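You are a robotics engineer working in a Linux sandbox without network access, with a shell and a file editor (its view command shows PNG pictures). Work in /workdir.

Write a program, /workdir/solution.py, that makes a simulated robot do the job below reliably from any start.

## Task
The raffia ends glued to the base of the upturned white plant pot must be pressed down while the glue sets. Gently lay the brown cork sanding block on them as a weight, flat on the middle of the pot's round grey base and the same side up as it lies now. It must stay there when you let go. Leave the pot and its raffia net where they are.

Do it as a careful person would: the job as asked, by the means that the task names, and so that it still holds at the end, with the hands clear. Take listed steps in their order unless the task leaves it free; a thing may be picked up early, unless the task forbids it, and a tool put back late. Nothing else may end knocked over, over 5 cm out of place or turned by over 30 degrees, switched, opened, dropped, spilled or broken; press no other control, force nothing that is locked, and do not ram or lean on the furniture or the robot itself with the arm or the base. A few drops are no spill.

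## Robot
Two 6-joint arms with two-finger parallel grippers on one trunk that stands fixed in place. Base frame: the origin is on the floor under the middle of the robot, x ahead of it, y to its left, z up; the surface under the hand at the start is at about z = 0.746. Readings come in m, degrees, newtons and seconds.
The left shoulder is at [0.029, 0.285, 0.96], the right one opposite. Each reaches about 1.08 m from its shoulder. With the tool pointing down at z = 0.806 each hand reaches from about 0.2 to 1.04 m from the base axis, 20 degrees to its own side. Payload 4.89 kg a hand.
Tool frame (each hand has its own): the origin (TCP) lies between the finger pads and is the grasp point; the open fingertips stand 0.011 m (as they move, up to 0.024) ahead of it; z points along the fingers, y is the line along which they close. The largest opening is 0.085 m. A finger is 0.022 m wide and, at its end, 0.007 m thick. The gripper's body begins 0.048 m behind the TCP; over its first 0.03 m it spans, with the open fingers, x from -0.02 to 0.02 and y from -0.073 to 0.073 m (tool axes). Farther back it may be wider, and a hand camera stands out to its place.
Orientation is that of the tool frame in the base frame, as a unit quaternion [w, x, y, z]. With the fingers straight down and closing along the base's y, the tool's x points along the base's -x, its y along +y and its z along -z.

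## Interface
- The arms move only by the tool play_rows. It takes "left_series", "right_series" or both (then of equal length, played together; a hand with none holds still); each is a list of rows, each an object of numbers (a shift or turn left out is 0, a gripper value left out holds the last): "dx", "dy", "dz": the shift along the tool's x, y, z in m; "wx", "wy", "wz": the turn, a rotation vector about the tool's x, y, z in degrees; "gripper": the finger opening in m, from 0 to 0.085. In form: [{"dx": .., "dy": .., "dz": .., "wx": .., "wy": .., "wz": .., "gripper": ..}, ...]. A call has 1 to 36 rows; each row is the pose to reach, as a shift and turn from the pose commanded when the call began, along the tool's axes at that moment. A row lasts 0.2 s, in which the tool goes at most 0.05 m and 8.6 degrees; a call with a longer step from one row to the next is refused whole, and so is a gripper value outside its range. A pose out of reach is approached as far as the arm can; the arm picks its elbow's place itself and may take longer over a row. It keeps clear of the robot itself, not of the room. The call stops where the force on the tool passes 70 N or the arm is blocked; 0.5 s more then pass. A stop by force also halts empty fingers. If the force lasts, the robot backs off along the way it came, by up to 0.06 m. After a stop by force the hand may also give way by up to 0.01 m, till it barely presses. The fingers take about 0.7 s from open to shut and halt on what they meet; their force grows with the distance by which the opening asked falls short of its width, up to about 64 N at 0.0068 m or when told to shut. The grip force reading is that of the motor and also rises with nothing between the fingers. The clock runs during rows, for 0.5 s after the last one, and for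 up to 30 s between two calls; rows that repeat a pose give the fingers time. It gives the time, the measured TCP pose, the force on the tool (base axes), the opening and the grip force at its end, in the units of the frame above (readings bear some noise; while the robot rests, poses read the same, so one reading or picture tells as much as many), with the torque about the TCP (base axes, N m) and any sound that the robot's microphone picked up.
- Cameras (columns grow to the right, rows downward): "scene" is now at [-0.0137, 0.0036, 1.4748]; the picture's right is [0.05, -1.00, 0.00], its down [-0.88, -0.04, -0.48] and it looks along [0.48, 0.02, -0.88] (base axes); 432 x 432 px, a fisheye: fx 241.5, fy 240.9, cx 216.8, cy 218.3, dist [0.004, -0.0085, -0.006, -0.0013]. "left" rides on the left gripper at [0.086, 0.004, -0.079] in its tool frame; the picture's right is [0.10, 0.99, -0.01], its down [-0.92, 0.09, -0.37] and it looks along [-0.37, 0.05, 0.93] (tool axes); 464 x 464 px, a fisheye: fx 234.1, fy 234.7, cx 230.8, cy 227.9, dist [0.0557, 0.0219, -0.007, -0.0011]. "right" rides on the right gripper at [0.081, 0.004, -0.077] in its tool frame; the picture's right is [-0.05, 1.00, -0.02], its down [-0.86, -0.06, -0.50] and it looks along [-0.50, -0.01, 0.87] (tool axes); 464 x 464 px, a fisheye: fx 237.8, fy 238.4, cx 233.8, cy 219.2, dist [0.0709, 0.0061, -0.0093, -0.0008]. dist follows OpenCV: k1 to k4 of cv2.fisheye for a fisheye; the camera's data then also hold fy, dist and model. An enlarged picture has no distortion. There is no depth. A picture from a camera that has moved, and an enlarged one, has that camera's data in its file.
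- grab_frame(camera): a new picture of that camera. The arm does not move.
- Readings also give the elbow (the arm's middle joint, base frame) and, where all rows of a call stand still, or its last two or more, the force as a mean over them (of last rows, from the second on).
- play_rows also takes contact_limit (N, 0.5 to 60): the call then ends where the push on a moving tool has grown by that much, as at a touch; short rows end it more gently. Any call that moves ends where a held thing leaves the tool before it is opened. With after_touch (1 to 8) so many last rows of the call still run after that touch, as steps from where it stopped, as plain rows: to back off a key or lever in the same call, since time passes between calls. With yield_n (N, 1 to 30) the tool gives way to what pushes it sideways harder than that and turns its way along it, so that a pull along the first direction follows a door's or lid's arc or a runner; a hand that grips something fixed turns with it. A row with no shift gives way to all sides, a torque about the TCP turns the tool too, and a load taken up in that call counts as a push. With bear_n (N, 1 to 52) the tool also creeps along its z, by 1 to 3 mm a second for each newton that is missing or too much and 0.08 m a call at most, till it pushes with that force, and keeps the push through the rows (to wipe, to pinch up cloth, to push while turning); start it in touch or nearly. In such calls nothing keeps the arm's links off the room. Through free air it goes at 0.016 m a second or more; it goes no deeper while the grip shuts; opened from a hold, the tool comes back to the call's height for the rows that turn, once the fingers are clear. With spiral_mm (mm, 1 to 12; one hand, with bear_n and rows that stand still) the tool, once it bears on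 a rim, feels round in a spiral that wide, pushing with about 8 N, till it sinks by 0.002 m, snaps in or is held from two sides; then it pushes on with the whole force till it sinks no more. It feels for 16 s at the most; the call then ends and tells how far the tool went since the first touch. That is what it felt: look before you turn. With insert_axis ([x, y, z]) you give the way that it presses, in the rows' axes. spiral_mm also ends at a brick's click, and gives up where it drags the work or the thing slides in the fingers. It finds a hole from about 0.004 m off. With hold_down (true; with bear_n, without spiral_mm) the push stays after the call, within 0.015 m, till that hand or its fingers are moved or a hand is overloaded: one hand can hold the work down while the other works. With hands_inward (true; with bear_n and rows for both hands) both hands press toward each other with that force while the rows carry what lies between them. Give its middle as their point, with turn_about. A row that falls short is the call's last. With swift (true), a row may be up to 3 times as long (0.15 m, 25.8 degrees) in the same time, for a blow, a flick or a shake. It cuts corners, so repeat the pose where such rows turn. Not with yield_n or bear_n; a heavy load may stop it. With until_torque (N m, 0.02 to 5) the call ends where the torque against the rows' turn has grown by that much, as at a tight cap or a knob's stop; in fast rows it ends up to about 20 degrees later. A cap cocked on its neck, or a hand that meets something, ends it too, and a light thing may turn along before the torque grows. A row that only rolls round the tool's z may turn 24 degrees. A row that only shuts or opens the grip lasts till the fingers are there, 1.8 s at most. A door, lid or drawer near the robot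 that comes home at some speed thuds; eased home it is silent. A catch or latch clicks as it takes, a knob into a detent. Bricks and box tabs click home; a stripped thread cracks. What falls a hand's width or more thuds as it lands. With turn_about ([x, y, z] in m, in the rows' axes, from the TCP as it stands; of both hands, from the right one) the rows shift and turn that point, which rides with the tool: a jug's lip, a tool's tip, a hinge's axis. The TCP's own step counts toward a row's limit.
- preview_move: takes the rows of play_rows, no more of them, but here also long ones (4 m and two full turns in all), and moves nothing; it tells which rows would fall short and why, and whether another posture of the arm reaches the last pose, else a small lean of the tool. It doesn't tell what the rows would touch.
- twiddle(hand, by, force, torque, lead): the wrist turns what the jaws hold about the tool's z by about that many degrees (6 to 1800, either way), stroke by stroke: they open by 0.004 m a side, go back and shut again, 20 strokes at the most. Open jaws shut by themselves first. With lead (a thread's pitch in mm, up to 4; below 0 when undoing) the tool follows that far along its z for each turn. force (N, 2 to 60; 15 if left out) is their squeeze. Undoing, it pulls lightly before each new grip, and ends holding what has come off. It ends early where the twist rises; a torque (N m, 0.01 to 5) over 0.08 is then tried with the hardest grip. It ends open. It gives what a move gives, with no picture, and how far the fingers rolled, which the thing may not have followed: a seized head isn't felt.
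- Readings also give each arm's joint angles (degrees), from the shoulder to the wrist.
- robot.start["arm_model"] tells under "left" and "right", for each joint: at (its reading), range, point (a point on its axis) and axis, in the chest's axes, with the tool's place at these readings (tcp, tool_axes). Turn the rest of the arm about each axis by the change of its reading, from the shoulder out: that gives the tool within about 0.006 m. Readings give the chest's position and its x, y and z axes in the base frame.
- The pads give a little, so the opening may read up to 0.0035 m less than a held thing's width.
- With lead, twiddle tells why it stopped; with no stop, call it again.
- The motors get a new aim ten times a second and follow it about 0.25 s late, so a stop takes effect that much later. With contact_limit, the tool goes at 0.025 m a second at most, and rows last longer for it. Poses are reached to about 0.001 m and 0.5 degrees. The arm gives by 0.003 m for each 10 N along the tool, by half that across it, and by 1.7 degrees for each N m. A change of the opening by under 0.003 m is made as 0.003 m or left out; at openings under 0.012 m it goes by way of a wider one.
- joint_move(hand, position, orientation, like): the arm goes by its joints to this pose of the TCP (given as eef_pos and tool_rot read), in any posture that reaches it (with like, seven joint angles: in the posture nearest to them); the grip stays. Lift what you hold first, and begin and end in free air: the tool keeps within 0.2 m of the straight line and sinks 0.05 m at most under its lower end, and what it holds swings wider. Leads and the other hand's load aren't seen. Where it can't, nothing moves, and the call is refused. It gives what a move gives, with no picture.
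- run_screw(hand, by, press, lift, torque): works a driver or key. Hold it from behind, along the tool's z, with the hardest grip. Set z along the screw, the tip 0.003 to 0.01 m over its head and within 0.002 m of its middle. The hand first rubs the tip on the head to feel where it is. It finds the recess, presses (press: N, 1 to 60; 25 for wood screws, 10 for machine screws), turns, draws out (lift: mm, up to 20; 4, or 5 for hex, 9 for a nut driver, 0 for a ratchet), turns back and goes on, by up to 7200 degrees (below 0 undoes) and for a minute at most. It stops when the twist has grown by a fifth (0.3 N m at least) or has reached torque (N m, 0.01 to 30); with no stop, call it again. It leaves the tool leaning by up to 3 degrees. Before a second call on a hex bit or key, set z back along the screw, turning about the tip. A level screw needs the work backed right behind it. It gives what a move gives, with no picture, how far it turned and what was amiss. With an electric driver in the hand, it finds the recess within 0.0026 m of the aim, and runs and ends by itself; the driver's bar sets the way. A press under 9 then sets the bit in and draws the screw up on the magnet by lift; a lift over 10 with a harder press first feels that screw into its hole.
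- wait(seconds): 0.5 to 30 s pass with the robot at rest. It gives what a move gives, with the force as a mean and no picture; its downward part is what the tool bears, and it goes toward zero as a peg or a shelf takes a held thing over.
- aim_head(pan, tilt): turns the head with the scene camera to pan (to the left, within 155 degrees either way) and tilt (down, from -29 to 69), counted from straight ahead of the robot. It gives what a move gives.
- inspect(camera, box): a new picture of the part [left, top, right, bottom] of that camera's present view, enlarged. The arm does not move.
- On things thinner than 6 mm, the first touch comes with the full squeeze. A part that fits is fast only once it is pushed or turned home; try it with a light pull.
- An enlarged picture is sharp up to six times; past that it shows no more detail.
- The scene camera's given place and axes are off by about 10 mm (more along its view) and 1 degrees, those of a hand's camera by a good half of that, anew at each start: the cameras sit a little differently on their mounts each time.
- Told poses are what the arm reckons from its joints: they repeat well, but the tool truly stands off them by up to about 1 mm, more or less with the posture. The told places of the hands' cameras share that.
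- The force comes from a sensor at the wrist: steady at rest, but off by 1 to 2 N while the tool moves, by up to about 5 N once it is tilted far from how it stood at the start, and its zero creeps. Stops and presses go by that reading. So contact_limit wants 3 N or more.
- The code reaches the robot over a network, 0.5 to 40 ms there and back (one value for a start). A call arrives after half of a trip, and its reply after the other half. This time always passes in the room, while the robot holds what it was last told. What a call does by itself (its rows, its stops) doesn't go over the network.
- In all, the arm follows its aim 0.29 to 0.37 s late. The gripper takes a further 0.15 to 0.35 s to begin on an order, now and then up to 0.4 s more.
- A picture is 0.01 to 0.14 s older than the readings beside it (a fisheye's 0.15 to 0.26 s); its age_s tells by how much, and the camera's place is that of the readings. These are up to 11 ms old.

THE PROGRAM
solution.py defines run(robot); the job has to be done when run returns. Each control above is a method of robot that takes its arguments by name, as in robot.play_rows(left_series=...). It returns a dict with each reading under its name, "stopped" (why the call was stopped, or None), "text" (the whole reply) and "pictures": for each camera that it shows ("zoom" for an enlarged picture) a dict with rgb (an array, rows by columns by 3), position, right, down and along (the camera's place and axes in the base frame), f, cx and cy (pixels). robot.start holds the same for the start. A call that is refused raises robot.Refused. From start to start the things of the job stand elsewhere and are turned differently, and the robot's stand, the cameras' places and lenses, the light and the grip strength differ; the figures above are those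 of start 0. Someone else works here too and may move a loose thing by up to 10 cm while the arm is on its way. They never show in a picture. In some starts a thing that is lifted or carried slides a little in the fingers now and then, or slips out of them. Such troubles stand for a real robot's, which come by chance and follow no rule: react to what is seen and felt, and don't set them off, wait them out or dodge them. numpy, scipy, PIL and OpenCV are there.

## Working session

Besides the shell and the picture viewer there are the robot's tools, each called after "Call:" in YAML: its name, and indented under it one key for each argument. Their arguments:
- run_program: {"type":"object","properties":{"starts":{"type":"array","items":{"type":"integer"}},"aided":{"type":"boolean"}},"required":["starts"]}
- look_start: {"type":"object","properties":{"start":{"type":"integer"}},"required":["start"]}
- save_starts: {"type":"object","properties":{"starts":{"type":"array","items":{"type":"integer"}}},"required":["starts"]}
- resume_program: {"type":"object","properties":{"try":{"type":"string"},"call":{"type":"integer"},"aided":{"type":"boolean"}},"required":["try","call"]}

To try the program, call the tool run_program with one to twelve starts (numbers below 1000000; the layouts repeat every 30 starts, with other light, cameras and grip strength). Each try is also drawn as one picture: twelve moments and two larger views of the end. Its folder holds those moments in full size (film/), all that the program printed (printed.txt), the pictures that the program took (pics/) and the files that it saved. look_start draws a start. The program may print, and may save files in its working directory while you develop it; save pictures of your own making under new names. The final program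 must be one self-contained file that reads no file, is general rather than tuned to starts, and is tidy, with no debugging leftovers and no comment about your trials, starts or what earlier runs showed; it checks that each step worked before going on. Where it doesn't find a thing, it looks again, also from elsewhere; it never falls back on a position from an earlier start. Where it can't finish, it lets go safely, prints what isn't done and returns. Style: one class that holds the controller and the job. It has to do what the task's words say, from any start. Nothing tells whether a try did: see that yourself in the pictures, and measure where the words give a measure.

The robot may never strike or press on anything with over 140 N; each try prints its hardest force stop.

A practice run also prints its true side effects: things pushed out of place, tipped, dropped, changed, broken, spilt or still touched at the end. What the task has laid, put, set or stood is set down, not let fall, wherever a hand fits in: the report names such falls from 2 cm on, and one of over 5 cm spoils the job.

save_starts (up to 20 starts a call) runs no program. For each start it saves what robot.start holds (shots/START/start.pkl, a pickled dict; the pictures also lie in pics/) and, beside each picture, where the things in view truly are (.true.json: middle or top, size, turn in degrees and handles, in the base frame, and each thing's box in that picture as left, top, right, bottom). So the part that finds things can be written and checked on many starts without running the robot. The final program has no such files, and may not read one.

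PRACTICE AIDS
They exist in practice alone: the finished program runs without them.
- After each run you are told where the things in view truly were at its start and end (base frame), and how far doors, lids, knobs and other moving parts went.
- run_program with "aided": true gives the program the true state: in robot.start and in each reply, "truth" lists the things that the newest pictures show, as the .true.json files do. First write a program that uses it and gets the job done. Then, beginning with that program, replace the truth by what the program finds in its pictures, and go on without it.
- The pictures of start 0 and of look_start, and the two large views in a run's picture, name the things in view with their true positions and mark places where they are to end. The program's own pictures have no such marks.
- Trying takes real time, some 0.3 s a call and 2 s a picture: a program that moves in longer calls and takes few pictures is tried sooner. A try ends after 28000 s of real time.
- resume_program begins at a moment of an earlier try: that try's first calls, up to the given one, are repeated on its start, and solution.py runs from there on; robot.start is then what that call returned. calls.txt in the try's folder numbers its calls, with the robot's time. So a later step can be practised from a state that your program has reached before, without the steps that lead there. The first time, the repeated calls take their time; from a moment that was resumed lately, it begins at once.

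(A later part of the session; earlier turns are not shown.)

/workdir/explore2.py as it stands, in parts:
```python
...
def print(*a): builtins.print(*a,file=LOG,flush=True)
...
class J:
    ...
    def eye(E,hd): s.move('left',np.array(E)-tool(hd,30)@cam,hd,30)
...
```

View /workdir/m.png

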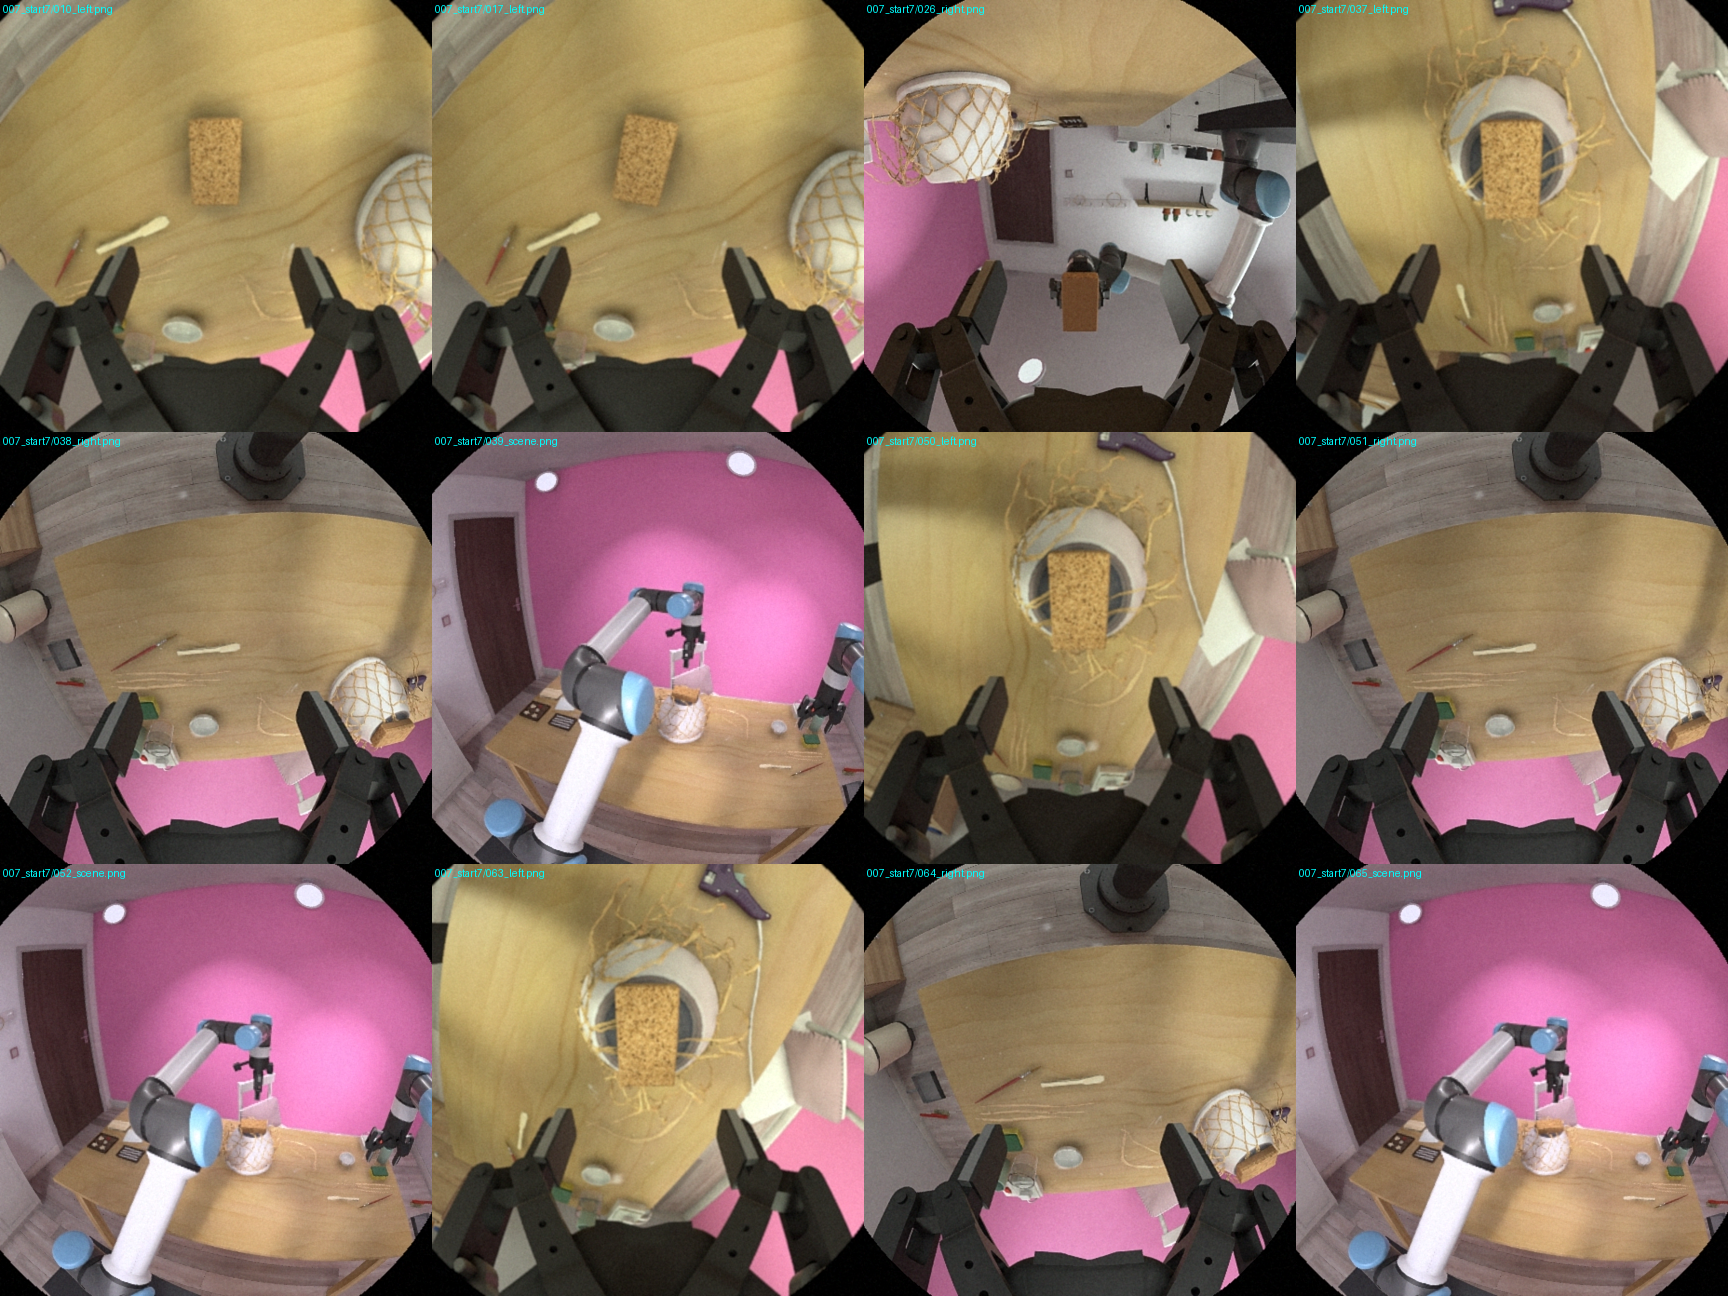

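```bash
cd /workdir; cat > vision.py <<'E'
import cv2
import numpy as np
from scipy.optimize import least_squares
from scipy.spatial.transform import Rotation

UP = np.array([0.0, 0.0, 1.0])
LEVEL = np.eye(3)

# Rough sizes (m). They only guide the search: the real ones are measured.
TABLE_Z = 0.75
BLOCK_SIZE = np.array([0.11, 0.062, 0.03])
POT_HEIGHT = 0.17
BASE_RADIUS = 0.056


def unit(vectors):
    return vectors / np.linalg.norm(vectors, axis=-1, keepdims=True)


def turned(yaw):
    return Rotation.from_euler("z", yaw, degrees=True).as_matrix()


def blur(image, sigma):
    return cv2.GaussianBlur(np.float32(image), (0, 0), sigma)


def project(picture, points):
    """Pixels of base-frame points in a fisheye or an enlarged picture."""
    offset = np.asarray(points) - picture["position"]
    x, y, z = (offset @ picture[axis] for axis in ("right", "down", "along"))
    if picture.get("model") == "fisheye":
        radius = np.hypot(x, y) + 1e-12
        angle = np.minimum(np.arctan2(radius, z), 1.4)
        scale = angle * np.polyval([*picture["dist"][::-1], 1.0], angle**2) / radius
    else:
        scale = 1.0 / np.maximum(z, 1e-3)
    return np.stack([picture["cx"] + picture["f"] * scale * x,
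                     picture["cy"] + picture.get("fy", picture["f"]) * scale * y], axis=-1)


class Plan:
    """A picture redrawn to scale on a plane, as if seen square on."""

    def __init__(self, picture, origin, half, pitch, axes=LEVEL):
        self.origin, self.axes, self.pitch = np.array(origin, float), axes, pitch
        self.eye = np.asarray(picture["position"])
        self.middle = np.round(np.broadcast_to(half, 2) / pitch).astype(int)
        grid = np.stack(np.meshgrid(*(np.arange(2 * n + 1) for n in self.middle)), axis=-1)
        self.points = self.to_base(grid)
        pixels = np.float32(project(picture, self.points))
        rgb = np.float32(picture["rgb"])
        self.rgb = cv2.remap(rgb, pixels, None, cv2.INTER_LINEAR, borderMode=cv2.BORDER_REPLICATE)
        self.seen = np.all((pixels > 0) & (pixels < np.array(rgb.shape[1::-1]) - 1), axis=-1)
        self.shade = np.log(self.rgb.mean(axis=2) + 10)

    def to_plane(self, pixels):
        return (np.asarray(pixels) - self.middle) * self.pitch

    def to_base(self, pixels):
        return self.origin + self.to_plane(pixels) @ self.axes[:, :2].T


def speckle(plan):
    """Contrast of grain that runs in no one direction: high on cork, low on wood and edges."""
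    mm = 0.001 / plan.pitch
    grain = blur(plan.shade, 0.8 * mm) - blur(plan.shade, 3 * mm)
    gy, gx = np.gradient(grain * mm)
    xx, yy, xy = (blur(g, 3 * mm) for g in (gx * gx, gy * gy, gx * gy))
    weakest = (xx + yy) / 2 - np.hypot((xx - yy) / 2, xy)
    return np.sqrt(np.maximum(weakest, 0)) * plan.seen
E
cat > data.py <<'E'
import pickle,glob,numpy as np
def logs():
    for f in sorted(glob.glob('runs/00[34]*/log.pkl')):
        L=pickle.load(open(f,'rb')); T={}; D={}
        for tag,r in L:
            for t in r.get('truth') or []: T.setdefault(t['name'],t)
            if tag=='start':
                for k,v in r['pictures'].items(): D['start_'+k]=v
            elif r['pictures']: D.setdefault(tag,dict(list(r['pictures'].values())[0],rep=r))
        yield f.split('/')[1],D,T['sanding block'],np.array(T['white plant pot base']['top'])
def sheet(rows,name):
    import cv2
    def c(i):
        i=np.clip(i,0,255).astype(np.uint8)
        return np.dstack([i]*3) if i.ndim==2 else i
    cv2.imwrite(name,np.vstack([np.hstack([cv2.resize(c(i),(240,240),interpolation=cv2.INTER_AREA) for i in r]) for r in rows])[...,::-1])
E
cat > t1.py <<'E'
from vision import *; from data import *
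rows=[]
for n,D,B,P in logs():
    b=np.array(B['centre'])+[0,0,.015]; r=[]; o=[]
    for tag,org,half,pitch in (('zall',[.68,0,.78],.45,.001),('start_right',[.68,0,.78],.45,.001),('b1z',b,.12,.0005),('b1',b,.12,.0005)):
        p=Plan(D[tag],org,half,pitch); s=speckle(p); r+=[p.rgb,s*8000]
        q=np.abs((p.points-b)@turned(B['yaw'])); ins=(q[...,0]<.04)&(q[...,1]<.018); out=((q[...,0]>.08)|(q[...,1]>.06))&(q.max(-1)<.12)
        o.append(np.round(1000*np.r_[np.percentile(s[ins],[5,50]),np.percentile(s[out],[50,95])],1))
    print(n,*o); rows.append(r)
sheet(rows[:8],'m.png')
E
python3 t1.py
```

```text
003_start0 [16.  33.   3.1  5.5] [ 7.7 10.4  3.1 10.3] [30.  40.1  3.7 12.2] [20.6 27.7  3.5 10.8]
003_start1 [13.  19.9  3.1  6.4] [3.  4.4 1.  1.7] [28.4 37.7  3.6  4.7] [19.  25.3  3.7  5. ]
004_start10 [ 2.9 24.2  2.3  5.1] [ 9.4 13.6  3.6 17.2] [20.7 27.   3.3  9.4] [12.4 16.4  3.1  7.7]
004_start12 [11.9 19.4  2.6  8.2] [ 6.7 10.   1.8  7.8] [29.5 38.6  3.1  5.9] [19.4 25.8  2.9  4.7]
004_start13 [19.  25.9  2.2  6.6] [10.5 15.2  2.9 13.5] [18.8 27.5  2.6  7. ] [10.7 15.   2.   4.6]
004_start14 [11.  23.   1.9  3.4] [ 9.6 13.7  3.2  5.9] [29.  38.   4.2  6.3] [19.5 26.5  4.4  6.5]
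004_start2 [20.9 27.3  3.   4.3] [3.7 5.7 2.4 3.3] [26.9 35.2  2.3  3.2] [15.7 21.   2.1  2.8]
004_start3 [19.5 26.4  2.4  4.4] [10.4 14.7  3.   6. ] [24.3 32.   1.9  4.8] [13.8 18.8  1.6  5. ]
004_start4 [20.6 27.8  2.7  3.8] [4.6 6.9 1.2 1.7] [28.6 37.6  4.7  6.3] [18.5 24.6  5.   7. ]
004_start6 [ 6.4 13.8  3.3  7.9] [ 8.  11.1  1.9  4.3] [23.5 31.2  3.6  6.8] [13.3 18.6  3.2  5.3]
004_start9 [16.9 22.   2.7  3.8] [2.9 4.4 1.1 1.6] [26.6 35.1  4.   5.5] [17.6 22.9  4.1  5.7]
```

View /workdir/m.png

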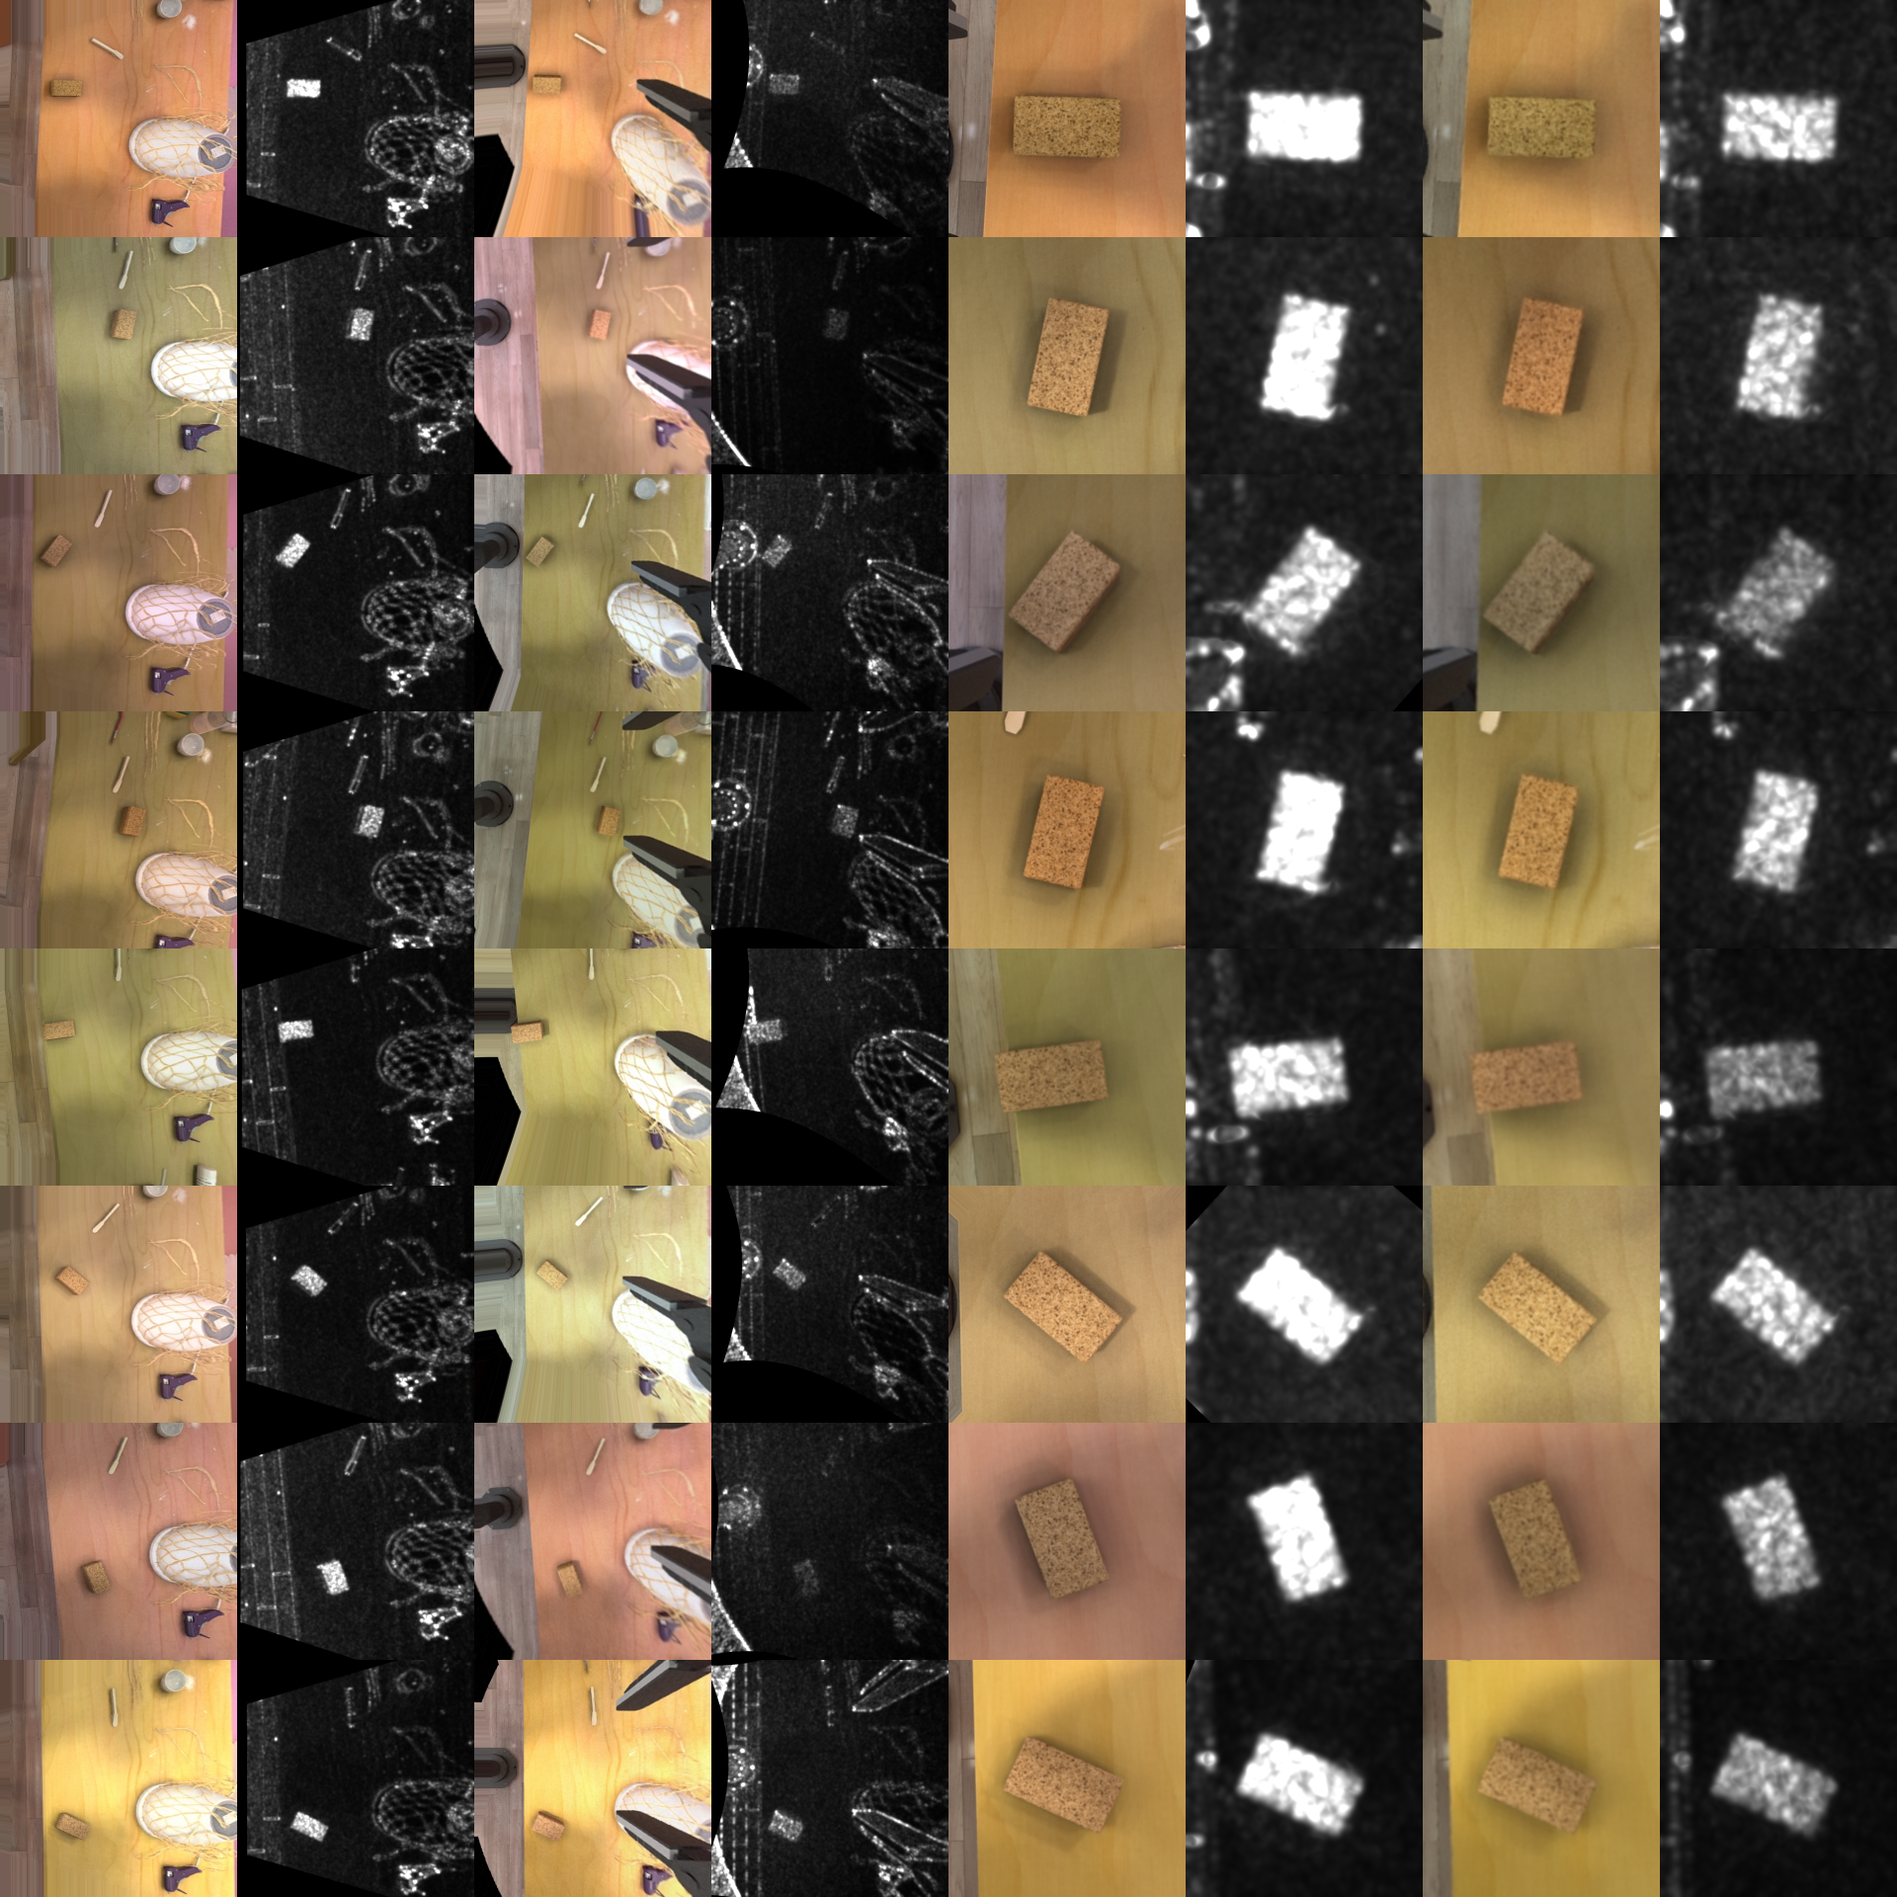

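```bash
cd /workdir; cat >> vision.py <<'E'


def rectangle_kernel(size, yaw, pitch, reach):
    steps = np.arange(-round(reach / pitch), round(reach / pitch) + 1) * pitch
    local = np.stack(np.meshgrid(steps, steps), axis=-1) @ turned(yaw)[:2, :2]
    return np.float32(np.all(np.abs(local) <= np.asarray(size) / 2, axis=-1))


def mean_under(image, kernel):
    return cv2.filter2D(np.float32(image), -1, np.float32(kernel / kernel.sum()))


def spot_block(picture, near, half):
    """Rough top middle and yaw of a block-sized patch of brown speckle, or None."""
    plan = Plan(picture, near, half, 0.001)
    red, green, blue = np.moveaxis(blur(plan.rgb, 2), 2, 0)
    brown = (red > 1.15 * blue) & (red > 0.9 * green) & (green > 0.95 * blue) & (red > 30)
    cork = (np.minimum(speckle(plan), 0.02) * brown)[::2, ::2]
    best, found = 0.004, None
    for yaw in range(0, 180, 5):
        inner, outer, fringe = (rectangle_kernel(BLOCK_SIZE[:2] + grow, yaw, 0.002, 0.09)
                                for grow in (0.0, 0.012, 0.04))
        level = mean_under(cork, inner)
        spread = np.sqrt(np.maximum(mean_under(cork**2, inner) - level**2, 0))
        score = level - mean_under(cork, fringe - outer) - 0.5 * spread
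        if score.max() > best:
            row, column = np.unravel_index(score.argmax(), score.shape)
            best, found = score.max(), (plan.points[2 * row, 2 * column], float(yaw))
    spot_block.score = best
    return found


def outline_block(picture, near):
    """Top middle, yaw and length and width of the speckled face in a close view, or None."""
    rough = spot_block(picture, near, 0.2)
    if rough is None:
        return None
    fits = []
    for yaw in rough[1] + np.arange(-6, 6.1, 0.5):
        plan = Plan(picture, rough[0], BLOCK_SIZE[:2] / 2 + 0.02, 0.0005, turned(yaw))
        sharpness, edges = [], []
        for axis, shade in enumerate((plan.shade.T, plan.shade)):
            strip = shade[:, 50:-50]
            grain = gaussian_filter1d(strip, 1.2, axis=1) - gaussian_filter1d(strip, 8, axis=1)
            profile = np.abs(grain).mean(axis=1)
            rise = gaussian_filter1d(np.minimum(profile / np.median(profile), 0.8), 2, order=1)
            low, high = rise[:70].argmax(), len(rise) - 70 + rise[-70:].argmin()
            sharpness += [rise[low], -rise[high]]
            edges.append((low, high))
        fits.append((sum(sharpness), min(sharpness), yaw, np.array(edges), plan))
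    _, weakest, yaw, edges, plan = max(fits, key=lambda fit: fit[0])
    size = np.ptp(edges, axis=1) * plan.pitch
    outline_block.score = weakest
    if weakest < 0.02 or np.any(np.abs(size / BLOCK_SIZE[:2] - 1) > 0.2):
        return None
    return plan.to_base(edges.mean(axis=1)), yaw, size


def disc_kernel(radius, pitch, reach):
    steps = np.arange(-round(reach / pitch), round(reach / pitch) + 1) * pitch
    return np.float32(np.hypot(*np.meshgrid(steps, steps)) <= radius)


def spot_base(picture, near, half):
    """Rough middle of a grey disc with a white body showing below it, or None."""
    plan = Plan(picture, near, half, 0.003)
    low, high = plan.rgb.min(axis=2), plan.rgb.max(axis=2)
    neutral = np.clip((low / (high + 1) - 0.62) / 0.12, 0, 1) * plan.seen
    light = low / np.percentile(low[plan.seen], 99)
    grey = neutral * np.clip((0.78 - light) / 0.1, 0, 1) * (light > 0.22)
    white = neutral * np.clip((light - 0.68) / 0.1, 0, 1)
    disc, body = (disc_kernel(BASE_RADIUS + grow, plan.pitch, 0.1) for grow in (0.0, 0.03))
    score = mean_under(grey, disc) * np.minimum(mean_under(white, body - disc), 0.5)
    spot_base.score = score.max(); spot_base.im=[plan.rgb,grey*255,white*255,score*600]
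    if score.max() < 0.08:
        return None
    return plan.points[np.unravel_index(score.argmax(), score.shape)]


def outline_base(picture, near):
    """Middle and radius of the grey base's rim, on the level of `near`, or None."""
    plan = Plan(picture, near, 0.18, 0.001)
    blue = blur(np.log(plan.rgb[..., 2] + 10), 0.8)
    gy, gx = np.gradient(blue)
    strength = np.hypot(gx, gy)
    rows, columns = np.nonzero((strength > 0.03) & plan.seen)
    edges = np.stack([columns, rows], axis=1)
    outward = unit(np.stack([gx[rows, columns], gy[rows, columns]], axis=1))
    votes = np.zeros_like(blue)
    for radius in np.arange(0.7 * BASE_RADIUS, 1.2 * BASE_RADIUS, plan.pitch) / plan.pitch:
        hits = np.round(edges - radius * outward).astype(int)
        hits = hits[np.all((hits >= 0) & (hits < len(votes)), axis=1)]
        np.add.at(votes, (hits[:, 1], hits[:, 0]), 1)
    middle = np.array(cv2.minMaxLoc(blur(votes, 2))[3], float)

    angles = np.radians(np.arange(0, 360, 2))
    spokes = np.stack([np.cos(angles), np.sin(angles)], axis=1)
    radii = np.arange(0.6 * BASE_RADIUS, 1.4 * BASE_RADIUS, plan.pitch / 4) / plan.pitch
    polar = cv2.remap(blue, np.float32(middle + spokes[:, None] * radii[:, None]), None, cv2.INTER_LINEAR)
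    outline_base.im=[plan.rgb,blur(votes,2)/blur(votes,2).max()*255,np.exp(polar)]
    outline_base.prof=(radii,np.median(polar,0))
    return plan.to_base(middle),0
E
sed -i 's/^from scipy.optimize/from scipy.ndimage import gaussian_filter1d\nfrom scipy.optimize/' vision.py
cat > t2.py <<'E'
from vision import *; from data import *
import time
rows=[]
np.set_printoptions(precision=1,suppress=True,linewidth=200)
for n,D,B,P in logs():
    b=np.array(B['centre'])+[0,0,.015]; t=time.time()
    r=spot_block(D['zall'],[.7,0,.78],.55); o=[n,(r[0]-b)[:2]*1000,(r[1]-B['yaw']+90)%180-90,round(spot_block.score*1000,1)]
    for tag in('b1z','b2z','b3'):
        if tag in D:
            r=outline_block(D[tag],b)
            o+=['|',(r[0]-b)[:2]*1000,(r[1]-B['yaw']+90)%180-90,r[2]*1000,round(outline_block.score,3)] if r else ['|',None]
    print(*o,round(time.time()-t,1))
    r=spot_base(D['zall'],[.85,0,.92],.5); im=spot_base.im; o=['      ',(r-P)[:2]*1000,round(spot_base.score,2)]
    for tag in('pot1z','pot2z','c1z'):
        if tag in D:
            r=outline_base(D[tag],P); o+=[(r[0]-P)[:2]*1000]
            if tag=='pot1z': im=im+outline_base.im
            if tag=='pot2z': im=im+outline_base.im[2:]
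    print(*o); rows.append(im)
sheet(rows[:8],'m.png')
E
python3 t2.py
```

```text
003_start0 [-25.   5.] -2.0 14.4 | [0.2 8. ] 0.0 [108.5  61. ] 0.08 | [3.  7.4] -1.0 [107.  61.] 0.114 | [4.5 8. ] -0.5 [106.  60.] 0.106 3.5
       [-43. -10.] 0.33 [0. 8.] [1. 8.] [1. 9.]
003_start1 [-14. -16.] -2.0 12.4 | [1.3 1.7] -1.0 [113.   64.5] 0.096 | [2.1 2.5] 0.0 [112.   63.5] 0.078 | [2.4 4.6] -0.5 [112.  64.] 0.074 3.4
       [ -7. -17.] 0.36 [1. 2.] [-2.  3.] [3. 1.]
004_start10 [-23. -13.] 3.0 14.5 | [-1.6 -2. ] 0.5 [109.5  64.5] 0.055 2.3
       [-24. -17.] 0.37 [ 3. -8.] [ 0. -7.]
004_start12 [-16. -13.] 1.0 12.2 | [-3.5  1.9] 0.0 [107.5  61. ] 0.097 | [ 0. -1.] -1.0 [105.   60.5] 0.094 | [ 2. -3.] -0.5 [104.   59.5] 0.083 3.4
       [ -9. -20.] 0.36 [-1.  1.] [ 0. -1.] [-3.  3.]
004_start13 [11. -8.] 3.0 14.6 | [-15.8   9.2] -0.5 [109.   62.5] 0.074 | [-12.2   8.3] 0.0 [111.5  62. ] 0.038 | None 3.3
       [19. -9.] 0.38 [-16.   6.] [-17.   5.] [-16.   5.]
004_start14 [-22.   6.] 0.0 14.8 | [-4.1  3.2] -0.5 [109.5  62. ] 0.09 | [-2.6  3.5] -0.5 [108.  61.] 0.099 | [-2.9  3.5] -0.5 [107.5  60.5] 0.085 3.2
       [-40.  -1.] 0.33 [0. 5.] [-2.  2.] [0. 3.]
004_start2 [ 5. -3.] 1.0 13.0 | [-5.  -2.2] 0.0 [111.   63.5] 0.098 | [-4.7  0.3] -0.5 [111.   63.5] 0.11 | [-5.3 -0.1] 0.0 [112.  63.] 0.1 3.1
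       [16. -6.] 0.36 [0. 4.] [-4.  3.] [0. 4.]
004_start3 [-14.  -2.] 0.0 14.0 | [-3.5  6.2] -0.5 [109.  62.] 0.092 | [-1.8  6.9] -1.0 [108.   61.5] 0.094 | [-1.   7.6] -0.5 [107.5  60.5] 0.096 3.1
       [-7. -4.] 0.34 [0. 5.] [-1.  7.] [-1.  6.]
004_start4 [ 1. -8.] 0.0 13.8 | [2.8 1.1] -0.5 [111.5  63. ] 0.09 | [3.  0.1] 0.0 [112.  63.] 0.085 | [1.5 0.4] -0.5 [112.   63.5] 0.091 3.2
       [8. 0.] 0.36 [ 6. -1.] [2. 0.] [6. 3.]
004_start6 [ 28. -12.] 2.0 8.1 | [4.3 3.2] -0.5 [119.5  64.5] 0.083 | [3.  1.7] 0.5 [117.5  66. ] 0.078 | [ 2.  -0.5] 0.5 [115.  67.] 0.092 3.2
       [43. -1.] 0.31 [7. 2.] [-1.  5.] [5. 3.]
004_start9 [-10.  -6.] 2.0 13.3 | [-1.3  0. ] -0.5 [112.5  63.5] 0.095 | [-0.5 -0.9] 0.0 [113.5  64. ] 0.102 | [-1.6 -0.6] 0.0 [114.  64.] 0.091 3.3
       [-12.   2.] 0.35 [ 5. -3.] [-1. -3.] [ 6. -3.]
```

View /workdir/m.png

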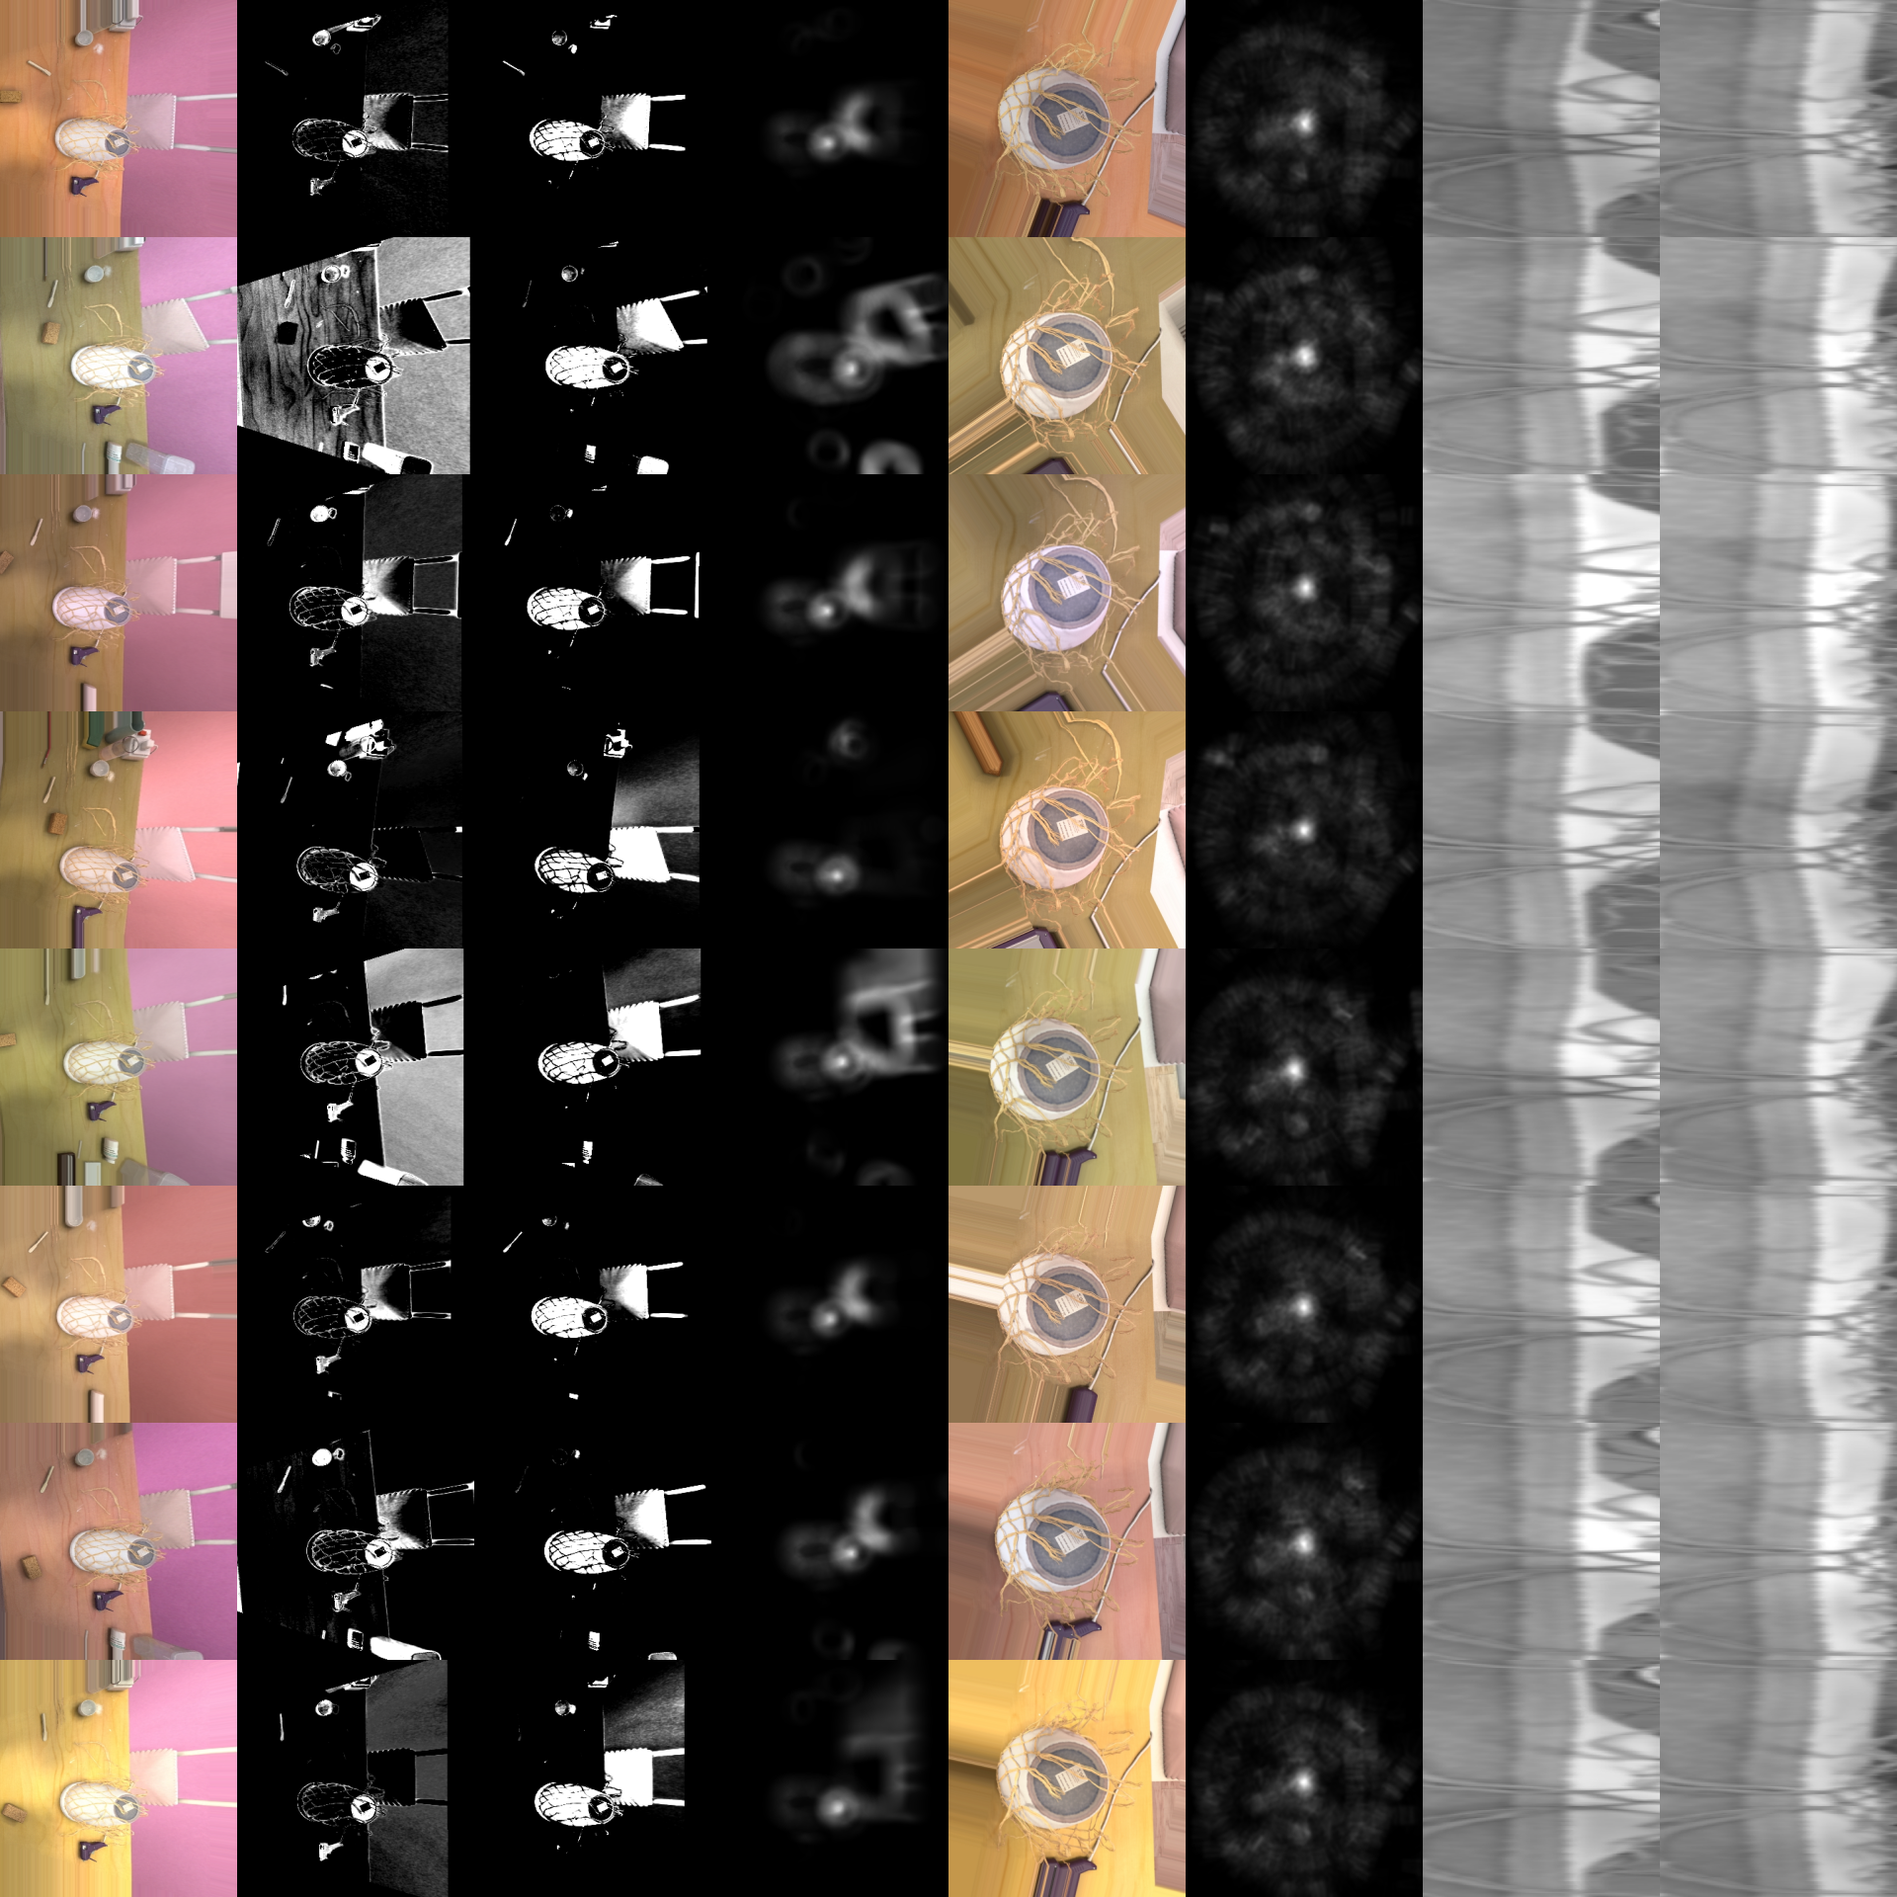

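```bash
cd /workdir; cat >> vision.py <<'E'


def mount_error(picture, tcp, axes, gap):
    """How far a hand camera sits from its told place (tool axes), from the open fingertips' outline."""
    inner, outer, side, tip = gap / 2, gap / 2 + 0.007, 0.011, 0.011
    outline = np.array([(-side, inner, tip - 0.03), (-side, inner, tip), (side, inner, tip),
                        (side, outer, tip), (side, outer, tip - 0.012)])
    shade = blur(np.log(picture["rgb"].max(axis=2) + 20.0), 0.7)
    points, normals = [], []
    for mirror in ((1, 1, 1), (1, -1, 1)):
        corners = tcp + (outline * mirror) @ axes.T
        inside = project(picture, corners.mean(axis=0))
        for start, end in zip(corners, corners[1:]):
            count = round(np.linalg.norm(end - start) / 0.002)
            ends = project(picture, [start, end])
            normal = unit((ends[1] - ends[0])[::-1] * (1, -1))
            normal *= np.sign(normal @ (ends.mean(axis=0) - inside))
            points.extend(np.linspace(start, end, count + 2)[1:-1])
            normals.extend([normal] * count)
    error = np.zeros(3)
    for reach, step, width in ((0.021, 0.0015, 3.0), (0.003, 0.0003, 1.2)):
        steps = np.arange(-reach, reach + step / 2, step)
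        trials = error + np.stack(np.meshgrid(steps, steps, steps), axis=-1).reshape(-1, 3)
        pixels = project(picture, np.array(points) - (trials @ axes.T)[:, None])
        beside, within = (cv2.remap(shade, np.float32(pixels + way * np.array(normals)), None, cv2.INTER_LINEAR)
                          for way in (width, -width))
        contrast = np.tanh((beside - within) / 0.6).mean(axis=1)
        error = trials[contrast.argmax()]
    mount_error.px=pixels[contrast.argmax()]; mount_error.score=contrast.max()
    return error if contrast.max() > 0.3 else None
E
cat > t3.py <<'E'
from vision import *; from data import *
import time
np.set_printoptions(precision=1,suppress=True,linewidth=200)
ims=[]
for n,D,B,P in logs():
    b=np.array(B['centre'])+[0,0,.015]; o=[n]
    for tag in ('pot1','b1'):
        c=D[tag]; r=c['rep']; R=Rotation.from_quat(np.roll(r['left_tool_rot'],-1)).as_matrix(); t=time.time()
        e=mount_error(c,np.array(r['left_eef_pos']),R,r['left_finger_gap']); o+=[e*1000,round(mount_error.score,2)]
    im=cv2.resize(c['rgb'],None,fx=3,fy=3,interpolation=cv2.INTER_CUBIC)
    for p in mount_error.px: cv2.circle(im,tuple(np.round(p*3+1).astype(int)),1,(0,255,0),-1)
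    m=(mount_error.px.mean(0)*3).astype(int); ims.append(im[m[1]-180:m[1]+180,m[0]-400:m[0]+400])
    for tag in('b1z','b2z'):
        if tag in D:
            c=dict(D[tag]); c['position']=c['position']+R@e
            r=outline_block(c,b)
            o+=['|',((r[0]-b)@R)[:2]*1000,r[2]*1000] if r else ['|',None]
    print(*o)
cv2.imwrite('m.png',np.vstack([np.hstack(ims[i:i+2]) for i in range(0,8,2)])[...,::-1])
E
python3 t3.py
```

```text
Traceback (most recent call last):
  File "/workdir/t3.py", line 8, in <module>
    c=D[tag]; r=c['rep']; R=Rotation.from_quat(np.roll(r['left_tool_rot'],-1)).as_matrix(); t=time.time()
                                                       ~^^^^^^^^^^^^^^^^^
KeyError: 'left_tool_rot'
```

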